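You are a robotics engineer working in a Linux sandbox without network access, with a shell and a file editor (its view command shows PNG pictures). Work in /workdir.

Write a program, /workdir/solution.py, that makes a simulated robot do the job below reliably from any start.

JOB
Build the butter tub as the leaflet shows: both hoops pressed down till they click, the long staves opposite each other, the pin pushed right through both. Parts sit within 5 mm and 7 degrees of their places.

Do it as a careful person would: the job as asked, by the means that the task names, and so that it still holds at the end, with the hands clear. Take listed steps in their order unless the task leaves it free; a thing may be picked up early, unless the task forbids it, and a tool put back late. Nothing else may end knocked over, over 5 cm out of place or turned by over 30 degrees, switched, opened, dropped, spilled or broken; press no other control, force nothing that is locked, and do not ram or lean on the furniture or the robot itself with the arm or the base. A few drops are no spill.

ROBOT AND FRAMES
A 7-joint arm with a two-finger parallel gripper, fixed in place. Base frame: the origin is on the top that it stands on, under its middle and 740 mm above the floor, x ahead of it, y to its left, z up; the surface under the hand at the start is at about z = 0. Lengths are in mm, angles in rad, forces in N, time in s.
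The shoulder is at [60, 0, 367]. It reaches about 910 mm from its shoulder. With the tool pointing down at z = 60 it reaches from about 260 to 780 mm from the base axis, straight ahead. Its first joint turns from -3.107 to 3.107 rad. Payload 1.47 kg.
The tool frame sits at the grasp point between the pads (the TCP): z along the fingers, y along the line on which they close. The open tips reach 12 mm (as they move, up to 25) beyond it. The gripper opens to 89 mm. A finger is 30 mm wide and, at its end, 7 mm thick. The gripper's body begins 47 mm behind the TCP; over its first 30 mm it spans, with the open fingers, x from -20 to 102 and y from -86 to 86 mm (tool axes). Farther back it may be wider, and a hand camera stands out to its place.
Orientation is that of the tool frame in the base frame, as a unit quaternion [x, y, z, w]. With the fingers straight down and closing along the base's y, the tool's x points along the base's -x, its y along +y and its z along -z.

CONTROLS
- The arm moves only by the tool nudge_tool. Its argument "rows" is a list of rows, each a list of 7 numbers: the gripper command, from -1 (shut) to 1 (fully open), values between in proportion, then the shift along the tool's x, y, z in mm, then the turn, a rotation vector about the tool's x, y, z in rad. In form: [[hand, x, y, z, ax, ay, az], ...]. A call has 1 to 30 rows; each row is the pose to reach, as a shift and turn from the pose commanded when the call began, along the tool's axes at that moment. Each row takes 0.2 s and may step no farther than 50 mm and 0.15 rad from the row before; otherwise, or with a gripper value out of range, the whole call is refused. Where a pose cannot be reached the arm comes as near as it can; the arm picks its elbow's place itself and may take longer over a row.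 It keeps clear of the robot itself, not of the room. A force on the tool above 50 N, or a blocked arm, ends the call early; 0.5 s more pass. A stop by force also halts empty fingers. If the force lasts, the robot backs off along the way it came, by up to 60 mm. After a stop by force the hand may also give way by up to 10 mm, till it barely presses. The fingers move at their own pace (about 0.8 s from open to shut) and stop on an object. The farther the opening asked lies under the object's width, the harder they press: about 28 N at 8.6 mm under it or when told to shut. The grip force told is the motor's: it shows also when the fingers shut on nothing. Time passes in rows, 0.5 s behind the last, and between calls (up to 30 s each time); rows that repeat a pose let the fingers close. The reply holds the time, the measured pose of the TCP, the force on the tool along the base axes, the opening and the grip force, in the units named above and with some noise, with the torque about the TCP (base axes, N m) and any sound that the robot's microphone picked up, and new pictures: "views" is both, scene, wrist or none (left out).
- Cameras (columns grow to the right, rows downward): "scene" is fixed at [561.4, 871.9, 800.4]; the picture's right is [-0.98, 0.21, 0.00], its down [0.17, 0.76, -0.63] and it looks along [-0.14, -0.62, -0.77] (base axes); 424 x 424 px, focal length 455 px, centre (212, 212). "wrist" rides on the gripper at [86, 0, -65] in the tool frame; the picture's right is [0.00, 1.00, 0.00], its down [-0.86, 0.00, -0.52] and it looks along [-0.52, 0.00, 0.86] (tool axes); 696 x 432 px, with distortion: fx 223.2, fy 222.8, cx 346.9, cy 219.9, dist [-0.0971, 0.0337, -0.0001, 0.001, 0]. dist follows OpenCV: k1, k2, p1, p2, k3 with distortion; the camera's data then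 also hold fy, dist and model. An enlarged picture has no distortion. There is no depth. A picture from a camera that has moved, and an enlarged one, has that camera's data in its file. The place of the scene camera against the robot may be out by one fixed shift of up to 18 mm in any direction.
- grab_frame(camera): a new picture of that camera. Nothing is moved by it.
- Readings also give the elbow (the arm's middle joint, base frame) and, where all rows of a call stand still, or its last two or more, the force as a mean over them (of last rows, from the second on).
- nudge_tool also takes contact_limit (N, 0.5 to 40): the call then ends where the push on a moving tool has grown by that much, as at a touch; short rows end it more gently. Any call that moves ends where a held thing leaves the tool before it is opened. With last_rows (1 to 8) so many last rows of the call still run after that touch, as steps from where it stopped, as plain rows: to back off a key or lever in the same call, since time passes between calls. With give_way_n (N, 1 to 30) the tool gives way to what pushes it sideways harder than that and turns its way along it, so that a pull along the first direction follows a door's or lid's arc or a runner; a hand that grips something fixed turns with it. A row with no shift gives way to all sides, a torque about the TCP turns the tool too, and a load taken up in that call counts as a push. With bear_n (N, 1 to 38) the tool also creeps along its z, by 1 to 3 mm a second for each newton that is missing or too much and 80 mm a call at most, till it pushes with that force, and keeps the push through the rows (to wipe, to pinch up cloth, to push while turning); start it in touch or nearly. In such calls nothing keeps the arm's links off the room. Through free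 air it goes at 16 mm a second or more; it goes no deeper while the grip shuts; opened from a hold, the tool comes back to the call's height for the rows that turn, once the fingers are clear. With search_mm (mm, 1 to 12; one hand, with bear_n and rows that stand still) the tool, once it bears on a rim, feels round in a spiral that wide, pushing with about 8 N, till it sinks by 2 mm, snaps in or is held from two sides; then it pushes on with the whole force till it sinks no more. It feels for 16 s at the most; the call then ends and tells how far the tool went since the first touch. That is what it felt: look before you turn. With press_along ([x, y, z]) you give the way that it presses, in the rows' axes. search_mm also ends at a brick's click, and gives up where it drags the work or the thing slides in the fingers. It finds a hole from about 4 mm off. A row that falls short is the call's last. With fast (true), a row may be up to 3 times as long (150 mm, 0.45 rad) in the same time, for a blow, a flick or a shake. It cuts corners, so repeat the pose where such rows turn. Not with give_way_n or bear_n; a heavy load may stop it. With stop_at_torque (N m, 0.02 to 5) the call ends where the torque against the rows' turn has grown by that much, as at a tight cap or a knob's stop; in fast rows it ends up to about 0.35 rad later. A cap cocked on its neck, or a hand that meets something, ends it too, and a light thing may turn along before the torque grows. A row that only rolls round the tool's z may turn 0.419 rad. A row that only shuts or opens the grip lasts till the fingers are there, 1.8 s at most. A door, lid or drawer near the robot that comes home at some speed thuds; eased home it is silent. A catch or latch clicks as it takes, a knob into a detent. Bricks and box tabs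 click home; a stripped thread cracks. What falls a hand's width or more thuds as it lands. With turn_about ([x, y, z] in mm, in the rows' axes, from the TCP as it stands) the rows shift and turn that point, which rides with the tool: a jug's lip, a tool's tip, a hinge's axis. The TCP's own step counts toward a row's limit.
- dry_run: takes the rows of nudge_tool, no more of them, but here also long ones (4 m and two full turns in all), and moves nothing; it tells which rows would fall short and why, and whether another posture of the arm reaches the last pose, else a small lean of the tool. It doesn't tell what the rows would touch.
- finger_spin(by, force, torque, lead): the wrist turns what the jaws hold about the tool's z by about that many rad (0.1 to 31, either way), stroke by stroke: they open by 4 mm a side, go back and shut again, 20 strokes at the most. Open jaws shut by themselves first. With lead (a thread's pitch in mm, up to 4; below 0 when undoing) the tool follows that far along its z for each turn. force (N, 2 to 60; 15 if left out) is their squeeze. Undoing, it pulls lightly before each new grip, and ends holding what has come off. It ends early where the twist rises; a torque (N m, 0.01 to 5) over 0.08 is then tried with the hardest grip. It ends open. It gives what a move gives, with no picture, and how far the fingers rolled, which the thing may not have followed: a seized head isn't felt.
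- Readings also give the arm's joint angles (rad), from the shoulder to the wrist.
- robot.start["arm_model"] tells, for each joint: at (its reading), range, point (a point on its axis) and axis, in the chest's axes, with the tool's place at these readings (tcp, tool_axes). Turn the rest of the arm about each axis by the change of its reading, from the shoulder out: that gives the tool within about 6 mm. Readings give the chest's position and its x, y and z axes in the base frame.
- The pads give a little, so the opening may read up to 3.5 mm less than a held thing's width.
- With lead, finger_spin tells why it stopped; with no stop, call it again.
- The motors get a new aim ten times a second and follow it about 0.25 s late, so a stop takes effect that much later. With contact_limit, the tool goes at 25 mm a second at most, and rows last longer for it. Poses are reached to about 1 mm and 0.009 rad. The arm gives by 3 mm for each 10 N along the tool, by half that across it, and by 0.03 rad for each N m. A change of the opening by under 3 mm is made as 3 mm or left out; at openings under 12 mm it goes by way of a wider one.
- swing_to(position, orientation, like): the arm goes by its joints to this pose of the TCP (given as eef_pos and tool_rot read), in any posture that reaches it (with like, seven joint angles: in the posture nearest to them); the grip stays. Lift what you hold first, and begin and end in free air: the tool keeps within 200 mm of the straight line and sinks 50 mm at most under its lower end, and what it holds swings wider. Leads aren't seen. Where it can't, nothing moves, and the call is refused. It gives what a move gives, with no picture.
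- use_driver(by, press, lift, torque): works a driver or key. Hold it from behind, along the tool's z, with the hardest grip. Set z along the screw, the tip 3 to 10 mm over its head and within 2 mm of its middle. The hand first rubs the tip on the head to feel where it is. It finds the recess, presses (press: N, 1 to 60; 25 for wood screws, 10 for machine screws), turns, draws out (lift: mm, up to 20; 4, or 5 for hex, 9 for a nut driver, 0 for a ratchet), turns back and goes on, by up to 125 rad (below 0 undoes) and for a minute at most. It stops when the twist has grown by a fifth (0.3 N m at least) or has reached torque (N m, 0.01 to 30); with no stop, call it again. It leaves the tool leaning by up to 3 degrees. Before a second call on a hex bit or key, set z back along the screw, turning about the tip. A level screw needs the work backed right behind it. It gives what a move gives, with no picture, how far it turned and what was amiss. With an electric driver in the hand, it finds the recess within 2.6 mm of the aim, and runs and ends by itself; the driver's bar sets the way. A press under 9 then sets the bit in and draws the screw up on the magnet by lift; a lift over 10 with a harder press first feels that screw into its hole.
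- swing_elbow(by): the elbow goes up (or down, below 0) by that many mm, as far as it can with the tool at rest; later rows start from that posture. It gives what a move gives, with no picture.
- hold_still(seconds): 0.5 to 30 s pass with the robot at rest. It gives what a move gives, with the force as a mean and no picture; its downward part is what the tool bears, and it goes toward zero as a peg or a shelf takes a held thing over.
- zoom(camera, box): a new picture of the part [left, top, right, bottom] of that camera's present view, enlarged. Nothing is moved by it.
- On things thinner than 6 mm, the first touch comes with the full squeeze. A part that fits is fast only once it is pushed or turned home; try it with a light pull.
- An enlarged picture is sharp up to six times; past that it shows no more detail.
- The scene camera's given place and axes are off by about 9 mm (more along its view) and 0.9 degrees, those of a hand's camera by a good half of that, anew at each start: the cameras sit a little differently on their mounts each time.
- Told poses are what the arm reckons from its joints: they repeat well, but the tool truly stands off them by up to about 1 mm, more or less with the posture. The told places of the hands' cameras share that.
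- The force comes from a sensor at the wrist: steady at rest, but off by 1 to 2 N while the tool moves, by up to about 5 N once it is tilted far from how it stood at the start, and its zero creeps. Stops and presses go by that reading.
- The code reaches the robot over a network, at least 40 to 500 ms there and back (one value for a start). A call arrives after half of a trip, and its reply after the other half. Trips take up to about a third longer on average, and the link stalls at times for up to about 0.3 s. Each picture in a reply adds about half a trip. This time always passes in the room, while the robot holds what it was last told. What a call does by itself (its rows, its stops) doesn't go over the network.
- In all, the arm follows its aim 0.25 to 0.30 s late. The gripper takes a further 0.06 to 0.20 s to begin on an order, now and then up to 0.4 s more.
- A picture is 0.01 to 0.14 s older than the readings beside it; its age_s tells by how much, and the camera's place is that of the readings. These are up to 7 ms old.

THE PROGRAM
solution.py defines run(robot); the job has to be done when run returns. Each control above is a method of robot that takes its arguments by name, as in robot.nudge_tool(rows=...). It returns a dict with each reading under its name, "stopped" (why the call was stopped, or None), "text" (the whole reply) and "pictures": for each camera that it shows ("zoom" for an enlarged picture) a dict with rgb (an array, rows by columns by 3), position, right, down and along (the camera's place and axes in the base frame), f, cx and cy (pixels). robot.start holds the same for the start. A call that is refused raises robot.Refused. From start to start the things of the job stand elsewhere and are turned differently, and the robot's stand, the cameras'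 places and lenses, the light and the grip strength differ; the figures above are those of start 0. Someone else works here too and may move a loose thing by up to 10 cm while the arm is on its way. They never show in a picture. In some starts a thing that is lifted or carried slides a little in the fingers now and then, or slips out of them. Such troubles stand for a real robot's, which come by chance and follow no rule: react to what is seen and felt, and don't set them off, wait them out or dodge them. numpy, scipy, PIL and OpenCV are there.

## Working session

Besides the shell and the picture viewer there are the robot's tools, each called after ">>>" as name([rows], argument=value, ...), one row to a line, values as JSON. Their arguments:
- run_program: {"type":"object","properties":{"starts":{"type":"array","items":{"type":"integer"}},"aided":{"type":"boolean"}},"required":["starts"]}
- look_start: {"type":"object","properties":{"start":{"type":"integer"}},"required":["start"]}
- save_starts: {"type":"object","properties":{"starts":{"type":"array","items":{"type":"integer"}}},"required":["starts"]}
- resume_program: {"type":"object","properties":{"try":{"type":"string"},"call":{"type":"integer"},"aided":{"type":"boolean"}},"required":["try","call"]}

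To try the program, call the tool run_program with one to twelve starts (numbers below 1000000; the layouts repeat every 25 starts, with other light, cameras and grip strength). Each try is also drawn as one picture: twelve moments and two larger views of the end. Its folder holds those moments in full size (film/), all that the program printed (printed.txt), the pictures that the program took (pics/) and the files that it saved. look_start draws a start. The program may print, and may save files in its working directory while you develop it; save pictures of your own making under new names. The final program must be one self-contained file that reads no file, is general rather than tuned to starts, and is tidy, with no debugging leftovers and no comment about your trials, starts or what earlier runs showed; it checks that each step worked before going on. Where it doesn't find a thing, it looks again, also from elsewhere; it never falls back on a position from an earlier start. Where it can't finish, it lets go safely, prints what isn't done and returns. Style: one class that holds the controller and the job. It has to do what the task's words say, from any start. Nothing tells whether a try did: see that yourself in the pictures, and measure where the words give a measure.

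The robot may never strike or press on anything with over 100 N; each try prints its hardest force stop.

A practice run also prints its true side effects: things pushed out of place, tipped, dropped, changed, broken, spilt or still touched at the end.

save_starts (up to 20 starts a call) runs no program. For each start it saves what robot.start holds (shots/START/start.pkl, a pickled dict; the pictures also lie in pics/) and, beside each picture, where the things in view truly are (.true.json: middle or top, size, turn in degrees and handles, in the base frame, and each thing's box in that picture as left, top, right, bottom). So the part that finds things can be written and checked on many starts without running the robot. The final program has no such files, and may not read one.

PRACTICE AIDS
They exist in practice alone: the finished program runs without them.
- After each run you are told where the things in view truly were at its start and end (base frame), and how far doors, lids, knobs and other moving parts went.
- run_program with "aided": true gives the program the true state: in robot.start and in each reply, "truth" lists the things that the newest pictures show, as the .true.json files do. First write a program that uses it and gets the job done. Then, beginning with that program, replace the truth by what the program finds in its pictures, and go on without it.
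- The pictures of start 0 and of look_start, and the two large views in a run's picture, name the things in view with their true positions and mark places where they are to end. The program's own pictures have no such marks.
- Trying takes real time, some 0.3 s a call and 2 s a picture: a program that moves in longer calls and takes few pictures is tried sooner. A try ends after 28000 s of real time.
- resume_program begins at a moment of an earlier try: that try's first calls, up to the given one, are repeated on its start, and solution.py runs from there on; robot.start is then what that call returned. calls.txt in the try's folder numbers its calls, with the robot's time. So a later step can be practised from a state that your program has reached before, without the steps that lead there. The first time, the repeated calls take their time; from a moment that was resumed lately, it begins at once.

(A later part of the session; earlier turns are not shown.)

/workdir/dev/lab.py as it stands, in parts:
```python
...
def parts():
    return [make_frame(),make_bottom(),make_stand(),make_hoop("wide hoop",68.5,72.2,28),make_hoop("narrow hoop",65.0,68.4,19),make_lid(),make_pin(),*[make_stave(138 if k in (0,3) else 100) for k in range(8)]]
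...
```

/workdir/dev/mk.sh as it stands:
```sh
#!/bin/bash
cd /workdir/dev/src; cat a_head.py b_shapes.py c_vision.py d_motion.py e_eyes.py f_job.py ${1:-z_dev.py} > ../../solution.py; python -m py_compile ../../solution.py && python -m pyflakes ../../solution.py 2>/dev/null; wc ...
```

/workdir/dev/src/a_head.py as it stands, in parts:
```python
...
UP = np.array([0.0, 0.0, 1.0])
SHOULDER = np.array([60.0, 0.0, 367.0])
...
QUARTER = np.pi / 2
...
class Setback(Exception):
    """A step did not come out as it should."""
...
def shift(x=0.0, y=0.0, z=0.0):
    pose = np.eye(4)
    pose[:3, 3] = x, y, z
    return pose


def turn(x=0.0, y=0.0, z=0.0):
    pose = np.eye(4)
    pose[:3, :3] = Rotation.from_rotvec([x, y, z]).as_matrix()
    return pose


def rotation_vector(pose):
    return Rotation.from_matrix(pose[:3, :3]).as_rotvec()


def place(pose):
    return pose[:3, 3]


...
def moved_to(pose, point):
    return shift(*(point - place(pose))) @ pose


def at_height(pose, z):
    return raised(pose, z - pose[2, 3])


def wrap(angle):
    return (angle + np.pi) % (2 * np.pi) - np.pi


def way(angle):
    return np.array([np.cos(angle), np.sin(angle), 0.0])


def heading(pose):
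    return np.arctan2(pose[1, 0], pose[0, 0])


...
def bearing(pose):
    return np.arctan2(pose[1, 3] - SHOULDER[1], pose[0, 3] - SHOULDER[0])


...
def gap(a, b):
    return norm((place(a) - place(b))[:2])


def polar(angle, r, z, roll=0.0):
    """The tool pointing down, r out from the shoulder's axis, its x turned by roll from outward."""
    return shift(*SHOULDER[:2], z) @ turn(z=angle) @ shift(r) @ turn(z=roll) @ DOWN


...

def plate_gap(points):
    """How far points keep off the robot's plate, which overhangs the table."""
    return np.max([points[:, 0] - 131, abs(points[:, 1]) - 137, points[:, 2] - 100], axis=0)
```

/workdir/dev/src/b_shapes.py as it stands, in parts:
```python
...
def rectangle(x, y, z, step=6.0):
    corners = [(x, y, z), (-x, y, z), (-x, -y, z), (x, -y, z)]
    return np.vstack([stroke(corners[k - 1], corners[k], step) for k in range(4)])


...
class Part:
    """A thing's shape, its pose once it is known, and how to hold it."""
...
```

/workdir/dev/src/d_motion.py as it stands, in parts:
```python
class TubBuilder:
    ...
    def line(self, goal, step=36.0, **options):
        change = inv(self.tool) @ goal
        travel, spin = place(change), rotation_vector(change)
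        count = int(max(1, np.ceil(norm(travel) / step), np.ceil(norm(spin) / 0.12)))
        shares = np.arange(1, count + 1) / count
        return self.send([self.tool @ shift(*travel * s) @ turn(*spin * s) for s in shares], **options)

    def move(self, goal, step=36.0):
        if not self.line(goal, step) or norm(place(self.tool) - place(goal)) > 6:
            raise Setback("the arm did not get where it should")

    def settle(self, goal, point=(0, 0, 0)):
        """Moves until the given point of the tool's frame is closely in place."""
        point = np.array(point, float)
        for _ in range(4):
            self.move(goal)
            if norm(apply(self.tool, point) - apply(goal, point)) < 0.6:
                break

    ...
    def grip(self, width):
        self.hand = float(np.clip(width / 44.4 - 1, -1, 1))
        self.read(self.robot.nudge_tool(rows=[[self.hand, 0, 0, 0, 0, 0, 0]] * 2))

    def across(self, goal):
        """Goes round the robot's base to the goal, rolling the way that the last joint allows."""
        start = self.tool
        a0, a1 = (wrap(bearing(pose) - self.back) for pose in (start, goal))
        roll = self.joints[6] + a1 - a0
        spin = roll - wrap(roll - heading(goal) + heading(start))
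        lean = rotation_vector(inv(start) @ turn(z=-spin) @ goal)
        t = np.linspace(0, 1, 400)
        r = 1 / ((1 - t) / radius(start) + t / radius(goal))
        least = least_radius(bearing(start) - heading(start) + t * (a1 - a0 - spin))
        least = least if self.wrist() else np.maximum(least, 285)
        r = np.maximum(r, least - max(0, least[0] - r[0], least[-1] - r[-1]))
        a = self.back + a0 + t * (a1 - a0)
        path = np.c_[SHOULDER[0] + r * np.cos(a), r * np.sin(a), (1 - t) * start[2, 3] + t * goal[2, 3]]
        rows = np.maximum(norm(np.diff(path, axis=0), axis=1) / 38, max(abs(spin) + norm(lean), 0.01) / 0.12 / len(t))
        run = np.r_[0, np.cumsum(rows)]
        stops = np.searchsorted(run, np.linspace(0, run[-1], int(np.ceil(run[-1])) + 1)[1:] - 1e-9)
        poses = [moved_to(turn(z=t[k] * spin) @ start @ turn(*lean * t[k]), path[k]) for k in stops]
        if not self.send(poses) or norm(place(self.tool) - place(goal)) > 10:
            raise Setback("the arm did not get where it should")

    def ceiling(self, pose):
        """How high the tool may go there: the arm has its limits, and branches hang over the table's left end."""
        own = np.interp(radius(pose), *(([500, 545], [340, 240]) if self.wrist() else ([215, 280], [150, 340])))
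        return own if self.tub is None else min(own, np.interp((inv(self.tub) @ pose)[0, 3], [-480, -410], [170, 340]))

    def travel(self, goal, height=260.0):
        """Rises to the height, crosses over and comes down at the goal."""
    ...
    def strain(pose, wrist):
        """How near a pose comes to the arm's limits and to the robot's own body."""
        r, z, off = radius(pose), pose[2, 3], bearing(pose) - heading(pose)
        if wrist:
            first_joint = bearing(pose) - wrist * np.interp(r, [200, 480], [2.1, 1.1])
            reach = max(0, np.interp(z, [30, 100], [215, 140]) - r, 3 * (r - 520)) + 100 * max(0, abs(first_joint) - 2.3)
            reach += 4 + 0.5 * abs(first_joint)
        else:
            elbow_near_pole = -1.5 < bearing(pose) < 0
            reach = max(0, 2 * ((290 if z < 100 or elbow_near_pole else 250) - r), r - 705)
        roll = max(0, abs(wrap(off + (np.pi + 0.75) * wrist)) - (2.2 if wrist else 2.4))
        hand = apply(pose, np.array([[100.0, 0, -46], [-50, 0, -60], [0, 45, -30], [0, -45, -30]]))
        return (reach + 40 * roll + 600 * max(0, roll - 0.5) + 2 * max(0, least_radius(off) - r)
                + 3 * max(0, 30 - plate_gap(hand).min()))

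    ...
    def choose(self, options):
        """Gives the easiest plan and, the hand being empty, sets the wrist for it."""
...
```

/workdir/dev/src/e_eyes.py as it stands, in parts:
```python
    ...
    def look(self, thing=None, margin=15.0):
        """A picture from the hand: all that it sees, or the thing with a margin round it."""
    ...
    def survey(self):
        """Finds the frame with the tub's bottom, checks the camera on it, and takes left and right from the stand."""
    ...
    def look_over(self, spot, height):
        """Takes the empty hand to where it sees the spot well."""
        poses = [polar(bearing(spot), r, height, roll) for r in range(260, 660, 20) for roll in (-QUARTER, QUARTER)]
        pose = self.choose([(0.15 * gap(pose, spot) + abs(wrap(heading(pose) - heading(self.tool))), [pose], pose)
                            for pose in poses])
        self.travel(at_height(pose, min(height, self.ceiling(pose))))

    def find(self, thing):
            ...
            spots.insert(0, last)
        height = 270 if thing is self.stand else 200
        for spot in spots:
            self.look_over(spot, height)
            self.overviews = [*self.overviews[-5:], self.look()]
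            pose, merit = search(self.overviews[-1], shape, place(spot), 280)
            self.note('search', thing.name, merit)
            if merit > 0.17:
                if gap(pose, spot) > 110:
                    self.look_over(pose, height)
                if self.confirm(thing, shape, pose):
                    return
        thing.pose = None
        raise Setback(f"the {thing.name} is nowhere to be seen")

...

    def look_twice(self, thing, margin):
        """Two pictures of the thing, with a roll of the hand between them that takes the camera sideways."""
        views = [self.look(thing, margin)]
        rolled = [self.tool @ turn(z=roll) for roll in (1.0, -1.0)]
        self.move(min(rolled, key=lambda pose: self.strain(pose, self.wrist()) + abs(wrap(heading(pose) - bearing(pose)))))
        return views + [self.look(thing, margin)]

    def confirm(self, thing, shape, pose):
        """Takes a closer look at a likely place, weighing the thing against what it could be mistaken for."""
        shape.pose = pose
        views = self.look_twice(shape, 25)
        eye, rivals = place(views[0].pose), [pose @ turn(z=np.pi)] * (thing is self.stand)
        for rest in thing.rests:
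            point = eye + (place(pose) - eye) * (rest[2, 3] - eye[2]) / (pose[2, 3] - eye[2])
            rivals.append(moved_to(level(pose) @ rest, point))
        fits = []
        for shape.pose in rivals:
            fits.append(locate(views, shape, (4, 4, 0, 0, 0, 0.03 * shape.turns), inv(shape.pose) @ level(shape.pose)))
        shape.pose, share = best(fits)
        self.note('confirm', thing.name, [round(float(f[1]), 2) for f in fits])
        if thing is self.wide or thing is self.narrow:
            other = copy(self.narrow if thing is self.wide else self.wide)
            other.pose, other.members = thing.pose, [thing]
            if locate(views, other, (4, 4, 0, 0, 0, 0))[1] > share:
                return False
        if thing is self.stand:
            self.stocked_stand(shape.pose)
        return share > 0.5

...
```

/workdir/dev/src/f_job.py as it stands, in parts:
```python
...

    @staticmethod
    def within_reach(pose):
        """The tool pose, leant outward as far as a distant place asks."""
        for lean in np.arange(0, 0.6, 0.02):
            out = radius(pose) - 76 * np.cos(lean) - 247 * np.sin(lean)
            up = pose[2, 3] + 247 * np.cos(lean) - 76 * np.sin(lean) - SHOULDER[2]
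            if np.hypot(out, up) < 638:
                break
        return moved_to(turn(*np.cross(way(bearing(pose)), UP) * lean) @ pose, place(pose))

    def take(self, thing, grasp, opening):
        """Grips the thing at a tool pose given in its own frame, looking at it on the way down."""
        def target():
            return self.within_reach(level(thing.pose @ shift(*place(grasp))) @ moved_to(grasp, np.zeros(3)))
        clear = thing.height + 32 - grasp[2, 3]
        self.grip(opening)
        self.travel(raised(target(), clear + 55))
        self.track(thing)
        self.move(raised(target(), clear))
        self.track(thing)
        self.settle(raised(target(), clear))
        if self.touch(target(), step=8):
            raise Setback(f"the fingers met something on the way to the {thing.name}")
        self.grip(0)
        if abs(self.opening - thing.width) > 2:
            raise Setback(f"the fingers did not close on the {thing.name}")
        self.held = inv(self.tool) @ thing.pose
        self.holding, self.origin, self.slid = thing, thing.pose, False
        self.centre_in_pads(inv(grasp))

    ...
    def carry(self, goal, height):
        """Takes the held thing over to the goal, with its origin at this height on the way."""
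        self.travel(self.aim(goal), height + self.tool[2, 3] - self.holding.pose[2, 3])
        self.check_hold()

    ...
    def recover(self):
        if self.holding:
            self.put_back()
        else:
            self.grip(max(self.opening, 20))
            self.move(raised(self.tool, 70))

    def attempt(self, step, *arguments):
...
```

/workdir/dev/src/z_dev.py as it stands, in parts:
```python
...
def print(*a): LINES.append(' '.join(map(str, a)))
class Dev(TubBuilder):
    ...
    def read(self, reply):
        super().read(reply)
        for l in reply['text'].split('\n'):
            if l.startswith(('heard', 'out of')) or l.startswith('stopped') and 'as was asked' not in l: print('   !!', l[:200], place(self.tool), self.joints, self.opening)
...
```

>>> run_program(starts=[113], aided=true)

```text
start 113: the program ran to its end; ended at 196 s after 135 calls; force stops 0; side effects: none; picture: runs/054_start113/film.png
truly, at the start (base frame, mm): long stave middle [318.0, 497.0, 77.0], turned -78.0 degrees; short stave middle [230.0, 479.0, 58.0], turned -78.0 degrees; short stave middle [244.0, 410.0, 58.0], turned -78.0 degrees; short stave middle [259.0, 341.0, 58.0], turned -78.0 degrees; long stave middle [361.0, 291.0, 77.0], turned -78.0 degrees; short stave middle [273.0, 273.0, 58.0], turned -78.0 degrees; short stave middle [333.0, 428.0, 58.0], turned -78.0 degrees; short stave middle [347.0, 359.0, 58.0], turned -78.0 degrees; tub lid middle [150.0, 625.0, 17.0], turned 9.0 degrees; locking pin middle [357.0, -90.0, 22.0], turned -99.0 degrees; wide hoop middle [206.0, -46.0, 14.0], turned -99.0 degrees; narrow hoop middle [157.0, -268.0, 10.0], turned -59.0 degrees; tub leaflet middle [564.0, 236.0, 133.0],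 turned -90.0 degrees; pin rest middle [357.0, -87.0, 12.0], turned -99.0 degrees; tub bottom middle [270.0, 130.0, 15.0], turned -90.0 degrees; juniper billet middle [590.0, -250.0, 28.0], turned -92.0 degrees
truly, at the end (base frame, mm): long stave middle [318.0, 497.0, 77.0], turned -78.0 degrees; short stave middle [230.0, 479.0, 58.0], turned -78.0 degrees; short stave middle [244.0, 410.0, 58.0], turned -78.0 degrees; short stave middle [259.0, 341.0, 58.0], turned -78.0 degrees; long stave middle [361.0, 291.0, 77.0], turned -78.0 degrees; short stave middle [273.0, 273.0, 58.0], turned -78.0 degrees; short stave middle [333.0, 428.0, 58.0], turned -78.0 degrees; short stave middle [347.0, 359.0, 58.0], turned -78.0 degrees; tub lid middle [150.0, 625.0, 17.0], turned 9.0 degrees; locking pin middle [357.0, -90.0, 22.0], turned -99.0 degrees; wide hoop middle [206.0, -46.0, 14.0], turned -99.0 degrees; narrow hoop middle [157.0, -268.0, 10.0], turned -59.0 degrees; tub bottom middle [270.0, 130.0, 15.0], turned -90.0 degrees; pin rest middle [357.0, -87.0, 12.0], turned -99.0 degrees; tub leaflet middle [564.0, 236.0, 133.0], turned -90.0 degrees; stave stand middle [295.0, 385.0, 11.0], turned -78.0 degrees
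-1 a=0.5  ok / ok  q1=1.5 |  ok /130b q1=1.5 |  ok / ok  q1=1.5 | 130b/ ok  q1=1.5 |  ok /130b q1=0.9 |  ok / ok  q1=1.0
-1 a=0.8  ok /130b q1=1.5 |  ok /140b q1=1.6 |  ok /140b q1=1.7 | 130b/140b q1=1.8 |  ok /150j q1=1.1 |  ok /150j q1=1.2
-1 a=1.1  ok /210b q1=1.7 |  ok /210b q1=1.8 |  ok /210b q1=2.0 |  ok /210b q1=2.0 |  ok /210b q1=1.3 |  ok /220b q1=1.4
-1 a=1.4 250b/230b q1=1.9 | 240b/230b q1=2.1 | 240b/230b q1=2.2 | 240b/230b q1=2.2 | 250b/230b q1=1.5 | 240b/230b q1=1.7
+1 1.6 [-1.5  0.4  2.3  2.5  2.8 -1.   2.1]  ok / ok /140b | [-1.   0.8  2.1  2.5  2.4 -1.2  2.6]  ok / ok /140b | [-2.   0.3  2.6  2.4  3.  -1.   1.8] 130b/ ok /140b
+1 -1.6 [-1.   0.9  2.1  2.5  2.4 -1.3 -0.5]  ok / ok /150b | [-0.8  1.1  2.1  2.6  2.2 -1.5 -0.3]  ok / ok /150b | [-1.3  0.6  2.2  2.5  2.6 -1.1 -0.9]  ok / ok /150b
+1 -2.2 [-1.4  0.5  2.2  2.5  2.7 -1.  -0.3] 160b/150b/160b | [-1.   0.8  2.1  2.5  2.4 -1.2  0. ] 160b/160b/170b | [-1.8  0.3  2.5  2.4  2.9 -1.  -0.7] 170b/150b/160b
```

```bash
cd /workdir/dev/src; cat > ../ed.py <<'E'
def edit(f,*pairs):
    f='/workdir/dev/src/'+f; s=open(f).read()
    for p in pairs:
        if len(p)==2:
            a,b=p; assert s.count(a)==1,(s.count(a),a); s=s.replace(a,b)
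        else:
            a,e,b=p; i=s.index(a); j=s.index(e,i) if e else len(s); s=s[:i]+b+s[j:]
    open(f,'w').write(s)
E
cd ..; python - <<'E'
from ed import edit
edit('a_head.py',('def plate_gap(','''def within_reach(pose):
    """The tool pose, leant outward as far as a distant place asks."""
    sideways = np.cross(way(bearing(pose)), UP)
    for lean in np.arange(0, 0.6, 0.02):
        leant = moved_to(turn(*sideways * lean) @ pose, place(pose))
        if norm(place(pose) - 247 * leant[:3, 2] - 76 * np.cross(sideways, leant[:3, 2]) - SHOULDER) < 638:
            break
    return leant


def plate_gap('''))
edit('d_motion.py',
('    def move(self','    def settle(','''    def move(self, goal, step=36.0):
        for step in (step, 8):
            self.line(within_reach(goal), step)
            if norm(place(self.tool) - place(goal)) < 6:
                return
            if self.reply["stopped"] and "out of reach" not in self.reply["text"]:
                break
        raise Setback("the arm did not get where it should")

'''),
('''        if not self.send(poses) or norm(place(self.tool) - place(goal)) > 10:
            raise Setback("the arm did not get where it should")
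''','''        if not self.send([within_reach(pose) for pose in poses]) and "out of reach" not in self.reply["text"]:
            raise Setback("the arm met something on its way")
        if norm(place(self.tool) - place(goal)) > 6:
            self.move(goal, 8)
'''),
("100 * max(0, abs(first_joint) - 2.3)\n            reach += 4 + 0.5 * abs(first_joint)","100 * max(0, abs(first_joint) - 2.7)\n            reach += 4 + 0.5 * abs(first_joint) + (wrist > 0) * 3 * max(0, 220 - r)"))
edit('f_job.py',('    @staticmethod\n    def within_reach','    def take(',''))
s=open('src/f_job.py').read().replace('self.within_reach','within_reach'); open('src/f_job.py','w').write(s)
edit('e_eyes.py',('    def look_twice(','    def confirm(','''    def look_around(self, thing, margin, height):
        """Three pictures of the thing. The hand rolls between them, which takes its camera to different sides."""
        options = []
        for r in range(240, 680, 20):
            for roll in np.arange(12) * np.pi / 6:
                poses = [polar(bearing(thing.pose), r, height, roll + more) for more in (-1, 0, 1)]
                poses.sort(key=lambda pose: abs(wrap(heading(pose) - heading(self.tool))))
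                options.append((0.6 * gap(poses[0], thing.pose) + abs(wrap(heading(poses[0]) - heading(self.tool))), poses, poses))
        views = []
        for pose in self.choose(options):
            self.travel(at_height(pose, min(height, self.ceiling(pose))))
            views.append(self.look(thing, margin))
        return views

'''),
('''        views = self.look_twice(shape, 25)
''','''        views = self.look_around(shape, 25, 270 if thing is self.stand else 200)
'''),
('''                if gap(pose, spot) > 110:
                    self.look_over(pose, height)
''',''))
E
python - <<'E'
import numpy as np
exec(open('/workdir/dev/src/a_head.py').read())
for r,z in ((700,44),(723,44),(800,44),(703,305),(600,300)):
    p=within_reach(polar(.5,r,z,1.)); print(r,z,round(np.arccos(-p[2,2]),2),p[:3,2]@way(.5), np.allclose(within_reach(p),p))
E
cd src; cat > y_drop.py <<'E'

class Dropper(Dev):
    """Test only: lets go in mid-carry."""
    armed = None; rng = None
    def send(self, poses, **options):
        if self.holding and self.armed is not None and not options and self.holding.pose[2, 3] > self.origin[2, 3] + 25:
            if self.armed < len(poses):
                k, self.armed = self.armed, None; thing = self.holding
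                steps = [inv(self.tool) @ p for p in poses[:k + 2]][:30]
                rows = [[self.hand if i < k else -0.3, *map(float, place(s)), *map(float, rotation_vector(s))] for i, s in enumerate(steps)]
                self.read(self.robot.nudge_tool(rows=rows)); self.holding = None; self.grip(0)
                print('INJECT', thing.name, (inv(self.tub) @ thing.pose)[:3, 3]); self.lost = thing
                raise Setback(f'the {thing.name} slipped out')
            self.armed -= len(poses)
        return super().send(poses, **options)
E
cat > z_data.py <<'E'
class Data(Dropper):
    def drop(self, step, *a, rows=(2, 20)):
        self.armed = int(self.rng.integers(*rows)); self.lost = None
        try: step(*a)
        except Setback as e:
            print(e)
            if self.holding: self.recover()
        self.armed = None
        if self.lost:
            thing = self.lost; self.move(at_height(self.tool, max(self.tool[2, 3], min(230, self.ceiling(self.tool))))); self.grip(89)
            patch = Part(thing.name, [rectangle(130, 130, 20, 50)], [], pose=shift(*thing.pose[:2, 3])); was = thing.pose; thing.pose = None
            n = len(self.log); self.look_around(patch, 10, 270)
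            ts = [t for t in self.truth if t['name'] == thing.name]
            known = [p.pose for p in self.staves if p.pose is not None and p is not thing]
            ts.sort(key=lambda t: -min(norm((t['centre'] - place(p))[:2]) + 30 * (t['tilt'] > 30) for p in known) - t['tilt'])
            print('CASE', n, thing.name, self.parts.index(thing), ts[:1]); self.log[n]['case'] = dict(index=self.parts.index(thing), was=was, truth=ts[:1])
            if ts:
                patch = Part(thing.name, [rectangle(70, 70, 0, 50)], [], pose=shift(*ts[0]['centre'])); self.look_around(patch, 10, 210)
    def build(self):
        self.rng = np.random.default_rng(int(abs(self.tool[0, 3]) * 10) + int(self.lens['f'] * 100))
        self.survey(); self.stand_in_doubt = False
        if self.rng.random() < 0.35:
            self.drop(self.set_hoop, self.wide); self.drop(self.click_wide, rows=(1, 12)); self.drop(self.set_hoop, self.narrow); self.drop(self.set_stave, 0.0); self.drop(self.set_stave, QUARTER); self.drop(self.set_lid)
            return
        self.attempt(self.set_hoop, self.wide)
        k = self.rng.integers(2, 8); j = self.rng.integers(0, 6)
        for n, angle in enumerate((0, 180, 90, 45, 135, -90, -45, -135)):
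            if n == k or n == j < 2: self.drop(self.set_stave, np.radians(angle), rows=(3, 24))
            else: self.attempt(self.set_stave, np.radians(angle))
        self.drop(self.set_hoop, self.narrow); self.drop(self.set_lid); self.drop(self.click_narrow, rows=(1, 14))
Dev = Data
E
cd /workdir; sed -i 's/\${1:-z_dev.py}/${@:-z_dev.py}/' dev/mk.sh; dev/mk.sh z_dev.py y_drop.py z_data.py
```

```text
700 44 0.0 0.0 True
723 44 0.06 0.059964006479444595 True
800 44 0.46 0.4439481069655198 True
703 305 0.08 0.07991469396917267 True
600 300 0.0 0.0 True
1323 ../../solution.py
```

>>> run_program(starts=[201,203,209,210,213,216,222,224], aided=true)

```text
start 201: the program ran to its end; ended at 398 s after 266 calls; force stops 0; side effects: none; picture: runs/055_start201/film.png
truly, at the start (base frame, mm): long stave middle [397.0, 580.0, 77.0], turned -86.0 degrees; short stave middle [308.0, 573.0, 58.0], turned -86.0 degrees; short stave middle [312.0, 504.0, 58.0], turned -86.0 degrees; short stave middle [317.0, 434.0, 58.0], turned -86.0 degrees; long stave middle [411.0, 370.0, 77.0], turned -86.0 degrees; short stave middle [322.0, 364.0, 58.0], turned -86.0 degrees; short stave middle [402.0, 510.0, 58.0], turned -86.0 degrees; short stave middle [407.0, 440.0, 58.0], turned -86.0 degrees; tub lid middle [168.0, 701.0, 17.0], turned -1.0 degrees; locking pin middle [405.0, -37.0, 22.0], turned -77.0 degrees; wide hoop middle [272.0, 54.0, 14.0], turned -85.0 degrees; narrow hoop middle [205.0, -139.0, 10.0], turned -61.0 degrees; stave stand middle [359.0, 472.0, 11.0], turned -86.0 degrees; tub bottom middle [270.0, 230.0, 15.0], turned -90.0 degrees
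truly, at the end (base frame, mm): long stave middle [397.0, 580.0, 77.0], turned -86.0 degrees; short stave middle [385.0, 408.0, 29.0], turned -153.0 degrees; short stave middle [301.0, 503.0, 58.0], turned -86.0 degrees; short stave middle [317.0, 434.0, 58.0], turned -86.0 degrees; long stave middle [386.0, 234.0, 9.0], turned -1.0 degrees; short stave middle [322.0, 364.0, 58.0], turned -86.0 degrees; short stave middle [418.0, 511.0, 57.0], turned -86.0 degrees; short stave middle [422.0, 441.0, 57.0], turned -86.0 degrees; tub lid middle [186.0, 609.0, 17.0], turned 9.0 degrees; wide hoop middle [346.0, 59.0, 26.0], turned -78.0 degrees; narrow hoop middle [319.0, -17.0, 37.0], turned -33.0 degrees; stave stand middle [359.0, 472.0, 11.0], turned -86.0 degrees; tub bottom middle [270.0, 230.0, 15.0], turned -90.0 degrees
['DONE 398.2']

start 203: the program ran to its end; ended at 534 s after 300 calls; force stops 0; side effects: none; picture: runs/055_start203/film.png
truly, at the start (base frame, mm): long stave middle [559.0, 129.0, 77.0], turned -138.0 degrees; short stave middle [499.0, 195.0, 58.0], turned -138.0 degrees; short stave middle [447.0, 149.0, 58.0], turned -138.0 degrees; short stave middle [395.0, 102.0, 58.0], turned -138.0 degrees; long stave middle [403.0, -12.0, 77.0], turned -138.0 degrees; short stave middle [342.0, 55.0, 58.0], turned -138.0 degrees; short stave middle [507.0, 82.0, 58.0], turned -138.0 degrees; short stave middle [455.0, 35.0, 58.0], turned -138.0 degrees; tub lid middle [740.0, 252.0, 17.0], turned -28.0 degrees; locking pin middle [166.0, -378.0, 22.0], turned -135.0 degrees; wide hoop middle [135.0, -228.0, 14.0], turned -148.0 degrees; narrow hoop middle [-54.0, -325.0, 10.0], turned -125.0 degrees; tub leaflet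 middle [553.0, -191.0, 133.0], turned -144.0 degrees; tub bottom middle [283.0, -99.0, 15.0], turned -135.0 degrees; pin rest middle [168.0, -376.0, 12.0], turned -135.0 degrees; juniper billet middle [241.0, -594.0, 28.0], turned -137.0 degrees
truly, at the end (base frame, mm): long stave middle [559.0, 129.0, 77.0], turned -138.0 degrees; short stave middle [499.0, 146.0, 29.0], turned 161.0 degrees; short stave middle [438.0, 163.0, 57.0], turned -138.0 degrees; short stave middle [395.0, 102.0, 58.0], turned -138.0 degrees; long stave middle [402.0, -11.0, 77.0], turned -138.0 degrees; short stave middle [342.0, 55.0, 58.0], turned -138.0 degrees; short stave middle [507.0, 82.0, 58.0], turned -138.0 degrees; short stave middle [455.0, 35.0, 58.0], turned -138.0 degrees; tub lid middle [695.0, 236.0, 17.0], turned -24.0 degrees; wide hoop middle [283.0, -99.0, 27.0], turned -118.0 degrees; narrow hoop middle [-30.0, -365.0, 10.0], turned -123.0 degrees; stave stand middle [450.0, 92.0, 11.0], turned -138.0 degrees; juniper billet middle [877.0, 43.0, 20.0], turned -132.0 degrees; tub leaflet middle [553.0, -191.0, 133.0], turned -144.0 degrees
['DONE 533.8']

start 209: the program ran to its end; ended at 700 s after 453 calls; force stops 0; side effects: none; picture: runs/055_start209/film.png
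truly, at the start (base frame, mm): long stave middle [436.0, 203.0, 77.0], turned -105.0 degrees; short stave middle [349.0, 226.0, 58.0], turned -105.0 degrees; short stave middle [331.0, 158.0, 58.0], turned -105.0 degrees; short stave middle [313.0, 91.0, 58.0], turned -105.0 degrees; long stave middle [381.0, 0.0, 77.0], turned -105.0 degrees; short stave middle [294.0, 23.0, 58.0], turned -105.0 degrees; short stave middle [418.0, 135.0, 58.0], turned -105.0 degrees; short stave middle [400.0, 67.0, 58.0], turned -105.0 degrees; tub lid middle [142.0, 386.0, 17.0], turned -10.0 degrees; locking pin middle [485.0, -459.0, 7.0], turned 112.0 degrees; wide hoop middle [200.0, -365.0, 14.0], turned -102.0 degrees; narrow hoop middle [217.0, -562.0, 10.0], turned -87.0 degrees; stave stand middle [365.0, 113.0, 11.0], turned -105.0 degrees; tub leaflet middle [579.0, -100.0, 133.0], turned -90.0 degrees; juniper billet middle [590.0, 350.0, 20.0], turned -87.0 degrees
truly, at the end (base frame, mm): long stave middle [416.0, -207.0, 12.0], turned -129.0 degrees; short stave middle [311.0, -212.0, 66.0], turned 44.0 degrees; short stave middle [210.0, -170.0, 66.0], turned -90.0 degrees; short stave middle [229.0, -211.0, 66.0], turned -45.0 degrees; long stave middle [270.0, -111.0, 85.0], turned -180.0 degrees; short stave middle [227.0, -128.0, 66.0], turned -135.0 degrees; short stave middle [330.0, -169.0, 66.0], turned 90.0 degrees; short stave middle [419.0, -134.0, 12.0], turned -112.0 degrees; tub lid middle [255.0, 306.0, 17.0], turned -22.0 degrees; locking pin middle [485.0, -472.0, 6.0], turned 112.0 degrees; wide hoop middle [270.0, -170.0, 27.0], turned -72.0 degrees; narrow hoop middle [233.0, -570.0, 10.0], turned -84.0 degrees; juniper billet middle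 [590.0, -550.0, 28.0], turned -92.0 degrees; pin rest middle [390.0, -390.0, 12.0], turned -90.0 degrees; tub leaflet middle [579.0, -100.0, 133.0], turned -90.0 degrees; tub bottom middle [270.0, -170.0, 15.0], turned -90.0 degrees
['DONE 700.1']

start 210: the program ran to its end; ended at 954 s after 527 calls; force stops 0; side effects: bt billet0 tipped; tub leaflet on the floor; bt billet0 on the floor; bt billet0 was pushed out of place; picture: runs/055_start210/film.png
truly, at the start (base frame, mm): long stave middle [306.0, 323.0, 77.0], turned -90.0 degrees; short stave middle [216.0, 324.0, 58.0], turned -90.0 degrees; short stave middle [215.0, 254.0, 58.0], turned -90.0 degrees; short stave middle [215.0, 184.0, 58.0], turned -90.0 degrees; long stave middle [304.0, 113.0, 77.0], turned -90.0 degrees; short stave middle [215.0, 114.0, 58.0], turned -90.0 degrees; short stave middle [305.0, 253.0, 58.0], turned -90.0 degrees; short stave middle [305.0, 183.0, 58.0], turned -90.0 degrees; tub lid middle [285.0, 489.0, 17.0], turned 68.0 degrees; locking pin middle [462.0, -257.0, 22.0], turned -53.0 degrees; wide hoop middle [182.0, -260.0, 14.0], turned -85.0 degrees; narrow hoop middle [191.0, -462.0, 10.0], turned -95.0 degrees; stave stand middle [260.0, 219.0, 11.0], turned -90.0 degrees; tub leaflet middle [548.0, 74.0, 133.0], turned -93.0 degrees; tub bottom middle [270.0, -70.0, 15.0], turned -90.0 degrees; juniper billet middle [590.0, 450.0, 20.0], turned -87.0 degrees
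truly, at the end (base frame, mm): long stave middle [271.0, -129.0, 85.0], turned 0.0 degrees; short stave middle [329.0, -69.0, 66.0], turned 90.0 degrees; short stave middle [211.0, -70.0, 66.0], turned -90.0 degrees; short stave middle [228.0, -112.0, 66.0], turned -45.0 degrees; long stave middle [271.0, -11.0, 85.0], turned 180.0 degrees; short stave middle [228.0, -27.0, 66.0], turned -135.0 degrees; short stave middle [312.0, -112.0, 66.0], turned 45.0 degrees; short stave middle [289.0, 199.0, 31.0], turned 107.0 degrees; tub lid middle [296.0, 290.0, 41.0], turned 60.0 degrees; locking pin middle [271.0, -72.0, 120.0], turned -45.0 degrees; wide hoop middle [270.0, -70.0, 27.0], turned -55.0 degrees; narrow hoop middle [206.0, -472.0, 10.0], turned -95.0 degrees; tub bottom middle [270.0, -70.0, 15.0], turned -90.0 degrees; pin rest middle [460.0, -255.0, 12.0], turned -53.0 degrees; stave stand middle [259.0, 219.0, 11.0], turned -90.0 degrees
['DONE 953.5']

start 213: the program ran to its end; ended at 554 s after 334 calls; force stops 0; side effects: none; picture: runs/055_start213/film.png
truly, at the start (base frame, mm): long stave middle [319.0, 496.0, 77.0], turned -78.0 degrees; short stave middle [231.0, 478.0, 58.0], turned -78.0 degrees; short stave middle [245.0, 410.0, 58.0], turned -78.0 degrees; short stave middle [259.0, 341.0, 58.0], turned -78.0 degrees; long stave middle [361.0, 291.0, 77.0], turned -78.0 degrees; short stave middle [273.0, 273.0, 58.0], turned -78.0 degrees; short stave middle [333.0, 428.0, 58.0], turned -78.0 degrees; short stave middle [347.0, 359.0, 58.0], turned -78.0 degrees; tub lid middle [150.0, 625.0, 17.0], turned 9.0 degrees; locking pin middle [357.0, -90.0, 22.0], turned -99.0 degrees; wide hoop middle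 [206.0, -46.0, 14.0], turned -99.0 degrees; narrow hoop middle [157.0, -268.0, 10.0], turned -59.0 degrees; tub leaflet middle [564.0, 236.0, 133.0], turned -90.0 degrees; tub bottom middle [270.0, 130.0, 15.0], turned -90.0 degrees; pin rest middle [357.0, -87.0, 12.0], turned -99.0 degrees
truly, at the end (base frame, mm): long stave middle [270.0, 189.0, 85.0], turned -180.0 degrees; short stave middle [330.0, 130.0, 66.0], turned 91.0 degrees; short stave middle [242.0, 338.0, 57.0], turned -78.0 degrees; long stave middle [269.0, 71.0, 85.0], turned 1.0 degrees; short stave middle [272.0, 272.0, 58.0], turned -76.0 degrees; short stave middle [312.0, 88.0, 66.0], turned 45.0 degrees; short stave middle [291.0, 347.0, 29.0], turned -171.0 degrees; tub lid middle [150.0, 625.0, 17.0], turned 9.0 degrees; locking pin middle [357.0, -90.0, 22.0], turned -99.0 degrees; wide hoop middle [270.0, 130.0, 27.0], turned -68.0 degrees; narrow hoop middle [157.0, -268.0, 10.0], turned -59.0 degrees; stave stand middle [295.0, 385.0, 11.0], turned -78.0 degrees; tub bottom middle [270.0, 130.0, 15.0], turned -90.0 degrees; tub leaflet middle [564.0, 236.0, 133.0], turned -90.0 degrees
['FAILED the short stave is no longer where it was']

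start 216: the program ran to its end; ended at 850 s after 492 calls; force stops 0; side effects: none; picture: runs/055_start216/film.png
truly, at the start (base frame, mm): long stave middle [700.0, 107.0, 77.0], turned -144.0 degrees; short stave middle [647.0, 180.0, 58.0], turned -144.0 degrees; short stave middle [590.0, 138.0, 58.0], turned -144.0 degrees; short stave middle [534.0, 97.0, 58.0], turned -144.0 degrees; long stave middle [531.0, -17.0, 77.0], turned -144.0 degrees; short stave middle [478.0, 55.0, 58.0], turned -144.0 degrees; short stave middle [644.0, 66.0, 58.0], turned -144.0 degrees; short stave middle [587.0, 24.0, 58.0], turned -144.0 degrees; tub lid middle [792.0, 286.0, 17.0], turned 56.0 degrees; locking pin middle [272.0, -418.0, 7.0], turned 49.0 degrees; wide hoop middle [187.0, -181.0, 14.0], turned -128.0 degrees; narrow hoop middle [68.0, -327.0, 10.0], turned -139.0 degrees; stave stand middle [589.0, 81.0, 11.0], turned -144.0 degrees; tub bottom middle [318.0, -64.0, 15.0], turned -135.0 degrees
truly, at the end (base frame, mm): long stave middle [361.0, -22.0, 85.0], turned 134.0 degrees; short stave middle [360.0, -106.0, 66.0], turned 45.0 degrees; short stave middle [377.0, -63.0, 66.0], turned 89.0 degrees; short stave middle [276.0, -21.0, 66.0], turned -135.0 degrees; long stave middle [209.0, -168.0, 11.0], turned -48.0 degrees; short stave middle [259.0, -62.0, 66.0], turned -90.0 degrees; short stave middle [318.0, -122.0, 66.0], turned 0.0 degrees; short stave middle [318.0, -5.0, 66.0], turned -180.0 degrees; tub lid middle [660.0, 212.0, 39.0], turned 42.0 degrees; locking pin middle [356.0, -304.0, 6.0], turned 77.0 degrees; wide hoop middle [318.0, -64.0, 27.0], turned -98.0 degrees; narrow hoop middle [77.0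, -350.0, 10.0], turned -138.0 degrees; pin rest middle [247.0, -304.0, 12.0], turned -135.0 degrees; tub leaflet middle [587.0, -222.0, 133.0], turned -139.0 degrees; tub bottom middle [317.0, -64.0, 15.0], turned -135.0 degrees; juniper billet middle [276.0, -559.0, 28.0], turned -137.0 degrees
['DONE 849.2']

start 222: the program ran to its end; ended at 757 s after 459 calls; force stops 0; side effects: none; picture: runs/055_start222/film.png
truly, at the start (base frame, mm): long stave middle [535.0, 299.0, 77.0], turned -112.0 degrees; short stave middle [452.0, 333.0, 58.0], turned -112.0 degrees; short stave middle [425.0, 269.0, 58.0], turned -112.0 degrees; short stave middle [399.0, 204.0, 58.0], turned -112.0 degrees; long stave middle [455.0, 105.0, 77.0], turned -112.0 degrees; short stave middle [372.0, 139.0, 58.0], turned -112.0 degrees; short stave middle [509.0, 234.0, 58.0], turned -112.0 degrees; short stave middle [482.0, 170.0, 58.0], turned -112.0 degrees; tub lid middle [677.0, 338.0, 17.0], turned -131.0 degrees; locking pin middle [294.0, -405.0, 7.0], turned 59.0 degrees; wide hoop middle [215.0, -136.0, 14.0], turned -136.0 degrees; narrow hoop middle [122.0, -372.0, 10.0], turned -141.0 degrees; stave stand middle [453.0, 219.0, 11.0], turned -112.0 degrees
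truly, at the end (base frame, mm): long stave middle [396.0, 1.0, 87.0], turned 135.0 degrees; short stave middle [470.0, 251.0, 72.0], turned -145.0 degrees; short stave middle [309.0, 16.0, 66.0], turned -134.0 degrees; short stave middle [303.0, -30.0, 66.0], turned -88.0 degrees; long stave middle [320.0, -73.0, 87.0], turned -45.0 degrees; short stave middle [354.0, 22.0, 66.0], turned 179.0 degrees; short stave middle [362.0, -84.0, 69.0], turned 5.0 degrees; short stave middle [407.0, -40.0, 70.0], turned 86.0 degrees; tub lid middle [481.0, 86.0, 36.0], turned 143.0 degrees; locking pin middle [289.0, -410.0, 6.0], turned 58.0 degrees; wide hoop middle [353.0, -28.0, 27.0], turned -106.0 degrees; narrow hoop middle [363.0, -41.0, 86.0], turned -112.0 degrees; juniper billet middle [311.0, -523.0, 28.0], turned -137.0 degrees; pin rest middle [283.0, -269.0, 12.0], turned -135.0 degrees; tub leaflet middle [566.0, -130.0, 133.0], turned -134.0 degrees; tub bottom middle [354.0, -28.0, 15.0], turned -135.0 degrees
['DONE 756.7']

start 224: the program ran to its end; ended at 93 s after 38 calls; force stops 0; side effects: none; picture: runs/055_start224/film.png
truly, at the start (base frame, mm): long stave middle [273.0, 99.0, 77.0], turned -53.0 degrees; short stave middle [201.0, 44.0, 58.0], turned -53.0 degrees; short stave middle [244.0, -11.0, 58.0], turned -53.0 degrees; short stave middle [286.0, -67.0, 58.0], turned -53.0 degrees; long stave middle [400.0, -69.0, 77.0], turned -53.0 degrees; short stave middle [328.0, -123.0, 58.0], turned -53.0 degrees; short stave middle [315.0, 43.0, 58.0], turned -53.0 degrees; short stave middle [358.0, -13.0, 58.0], turned -53.0 degrees; tub lid middle [157.0, 241.0, 17.0], turned 92.0 degrees; locking pin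 middle [828.0, -210.0, 7.0], turned -40.0 degrees; wide hoop middle [576.0, -339.0, 14.0], turned -48.0 degrees; narrow hoop middle [705.0, -473.0, 10.0], turned -70.0 degrees; tub bottom middle [523.0, -141.0, 15.0], turned -45.0 degrees; stave stand middle [300.0, -12.0, 11.0], turned -53.0 degrees
truly, at the end (base frame, mm): long stave middle [273.0, 99.0, 77.0], turned -53.0 degrees; short stave middle [201.0, 44.0, 58.0], turned -53.0 degrees; short stave middle [244.0, -11.0, 58.0], turned -53.0 degrees; short stave middle [286.0, -67.0, 58.0], turned -53.0 degrees; long stave middle [400.0, -69.0, 77.0], turned -53.0 degrees; short stave middle [328.0, -123.0, 58.0], turned -53.0 degrees; short stave middle [315.0, 43.0, 58.0], turned -53.0 degrees; short stave middle [358.0, -13.0, 58.0], turned -53.0 degrees; tub lid middle [157.0, 241.0, 17.0], turned 92.0 degrees; locking pin middle [828.0, -210.0, 7.0], turned -40.0 degrees; wide hoop middle [576.0, -339.0, 14.0], turned -48.0 degrees; narrow hoop middle [705.0, -473.0, 10.0], turned -70.0 degrees; stave stand middle [300.0, -12.0, 11.0], turned -53.0 degrees; tub bottom middle [523.0, -141.0, 15.0], turned -45.0 degrees; tub leaflet middle [630.0, 130.0, 133.0], turned -48.0 degrees
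['FAILED the arm met something on its way']
```

```bash
cd /workdir; for d in runs/055_*; do echo == $d; grep -E 'INJECT|CASE|CRASH|FAIL|^the|SLIP|Error' $d/log.txt | grep -v 'slipped out' | sed -E "s/\[\{'name.*'centre': (.*), 'size.*'tilt': ([0-9]+).*/\1 t\2/" | cut -c1-100 | sed 's/  */ /g' | tr '\n' '|'; echo; done
```

```text
== runs/055_start201
INJECT wide hoop [177. 2.8 145.2]|CASE 20 wide hoop 3 [347.0, 60.0, 26.0] t10|the fingers met something on the way to the locking pin|INJECT narrow hoop [188.8 48.9 200.7]|CASE 39 narrow hoop 4 [319.0, -17.0, 37.0] t24|INJECT long stave [-64. 89.3 183.4]|CASE 48 long stave 7 [386.0, 234.0, 9.0] t90|INJECT short stave [-238.9 54.2 184.8]|CASE 57 short stave 14 [385.0, 408.0, 29.0] t90|INJECT tub lid [-339.7 -73.7 189.9]|CASE 72 tub lid 5 [186.0, 609.0, 17.0] t0|
== runs/055_start203
INJECT wide hoop [ 0.3 0. 132.5]|CASE 20 wide hoop 3 [283.0, -99.0, 27.0] t0|INJECT locking pin [ 13.2 7.8 124.6]|CASE 33 locking pin 6 [272.0, -134.0, 45.0] t0|INJECT narrow hoop [346.9 -30.3 199.5]|CASE 46 narrow hoop 4 [-30.0, -365.0, 10.0] t0|INJECT long stave [-147. 21.6 184.9]|CASE 55 long stave 7 [402.0, -11.0, 77.0] t0|INJECT short stave [-329.4 -34.5 185.4]|CASE 64 short stave 14 [499.0, 146.0, 29.0] t90|INJECT tub lid [-530.6 57.3 128. ]|CASE 79 tub lid 5 [695.0, 236.0, 17.0] t0|
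== runs/055_start209
INJECT long stave [ 41.2 45.6 184. ]|CASE 26 long stave 10 [416.0, -206.0, 12.0] t91|INJECT short stave [-50.9 51.8 184.6]|CASE 56 short stave 8 [419.0, -134.0, 12.0] t90|INJECT tub lid [-441. 18.9 142.5]|CASE 96 tub lid 5 [255.0, 306.0, 17.0] t0|INJECT locking pin [287.6 213.4 184.7]|CASE 109 locking pin 6 [485.0, -472.0, 6.0] t23|
== runs/055_start210
INJECT short stave [-253.6 34.5 185.4]|CASE 54 short stave 8 [291.0, 211.0, 29.0] t90|INJECT narrow hoop [392.3 -80.7 199.1]|CASE 88 narrow hoop 4 [206.0, -472.0, 10.0] t0|INJECT tub lid [-324.2 38.3 149. ]|CASE 103 tub lid 5 [296.0, 290.0, 41.0] t3|INJECT locking pin [ 1.8 0. 136.7]|CASE 130 locking pin 6 [271.0, -72.0, 120.0] t0|
== runs/055_start213
INJECT short stave [-174.2 69.9 185. ]|CASE 54 short stave 8 [291.0, 347.0, 29.0] t90|the short stave is no longer where it was|the short stave is no longer where it was|the short stave is no longer where it was|FAILED the short stave is no longer where it was|
== runs/055_start216
INJECT long stave [ 72.6 -0.8 181.7]|CASE 26 long stave 7 [209.0, -168.0, 11.0] t96|INJECT narrow hoop [298.1 40.5 199.9]|CASE 88 narrow hoop 4 [77.0, -350.0, 10.0] t0|INJECT tub lid [-389.2 42.5 132.9]|CASE 103 tub lid 5 [660.0, 212.0, 39.0] t0|INJECT locking pin [183. 168. 185.5]|CASE 116 locking pin 6 [356.0, -304.0, 6.0] t157|
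== runs/055_start222
INJECT short stave [-266.5 -104. 185.2]|CASE 40 short stave 14 [470.0, 251.0, 72.0] t0|INJECT narrow hoop [ -0.4 -0. 161.1]|CASE 90 narrow hoop 4 [363.0, -41.0, 86.0] t35|INJECT tub lid [-151.7 0.9 161.2]|CASE 103 tub lid 5 [481.0, 86.0, 36.0] t23|INJECT locking pin [308.5 225.1 153.2]|CASE 116 locking pin 6 [289.0, -410.0, 6.0] t23|
== runs/055_start224
FAILED the arm met something on its way|
```

```bash
cd /workdir; ls; ls dev dev/src; wc -l dev/src/*; ls runs | tail -8; cat dev/mk.sh; cat dev/ed.py; cat dev/sum.sh
```

```text
__pycache__
dev
pics
runs
shots
solution.py
start0
dev:
D10.npy
__pycache__
a.png
aided1.py
b.png
base.py
c.png
d.png
ds.py
ed.py
hand.py
k1.py
kin.py
lab.py
lab2.py
lay.py
leaf.py
lid.pkl
m1.py
m2.py
m3.py
m4.py
mk.sh
mount.py
mounts.pkl
o.png
set10.pkl
set10b.pkl
shapefit.py
sheet.py
sheet0.png
sheet1.png
src
sum.sh
t10.py
t11.py
t12.py
t13.py
t14.py
t2.py
t3.py
t4.py
t5.py
t6.py
t7.py
t8.py
t9.py
tab.py
vis.py

dev/src:
a_head.py
b_shapes.py
c_vision.py
d_motion.py
e_eyes.py
e_eyes0.py
f_job.py
y_drop.py
z_aid0.py
z_data.py
z_dev.py
z_x.py
  115 dev/src/a_head.py
  175 dev/src/b_shapes.py
  206 dev/src/c_vision.py
  188 dev/src/d_motion.py
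  215 dev/src/e_eyes.py
   19 dev/src/e_eyes0.py
  329 dev/src/f_job.py
   15 dev/src/y_drop.py
  109 dev/src/z_aid0.py
   31 dev/src/z_data.py
   49 dev/src/z_dev.py
   28 dev/src/z_x.py
 1479 total
055_start201
055_start203
055_start209
055_start210
055_start213
055_start216
055_start222
055_start224
#!/bin/bash
cd /workdir/dev/src; cat a_head.py b_shapes.py c_vision.py d_motion.py e_eyes.py f_job.py ${@:-z_dev.py} > ../../solution.py; python -m py_compile ../../solution.py && python -m pyflakes ../../solution.py 2>/dev/null; wc -l ../../solution.py
def edit(f,*pairs):
    f='/workdir/dev/src/'+f; s=open(f).read()
    for p in pairs:
        if len(p)==2:
            a,b=p; assert s.count(a)==1,(s.count(a),a); s=s.replace(a,b)
        else:
            a,e,b=p; i=s.index(a); j=s.index(e,i) if e else len(s); s=s[:i]+b+s[j:]
    open(f,'w').write(s)
#!/bin/bash
for d in /workdir/runs/$1_start*; do echo "== $(basename $d)"; grep -E 'EVENT|Refused|first|pin short |drag|^the|FAIL|DONE|CRASH|SLIP|out of|thud|left the' $d/log.txt | cut -c1-${2:-130} | sed 's/  */ /g' | tr '\n' '|'; echo; done
```

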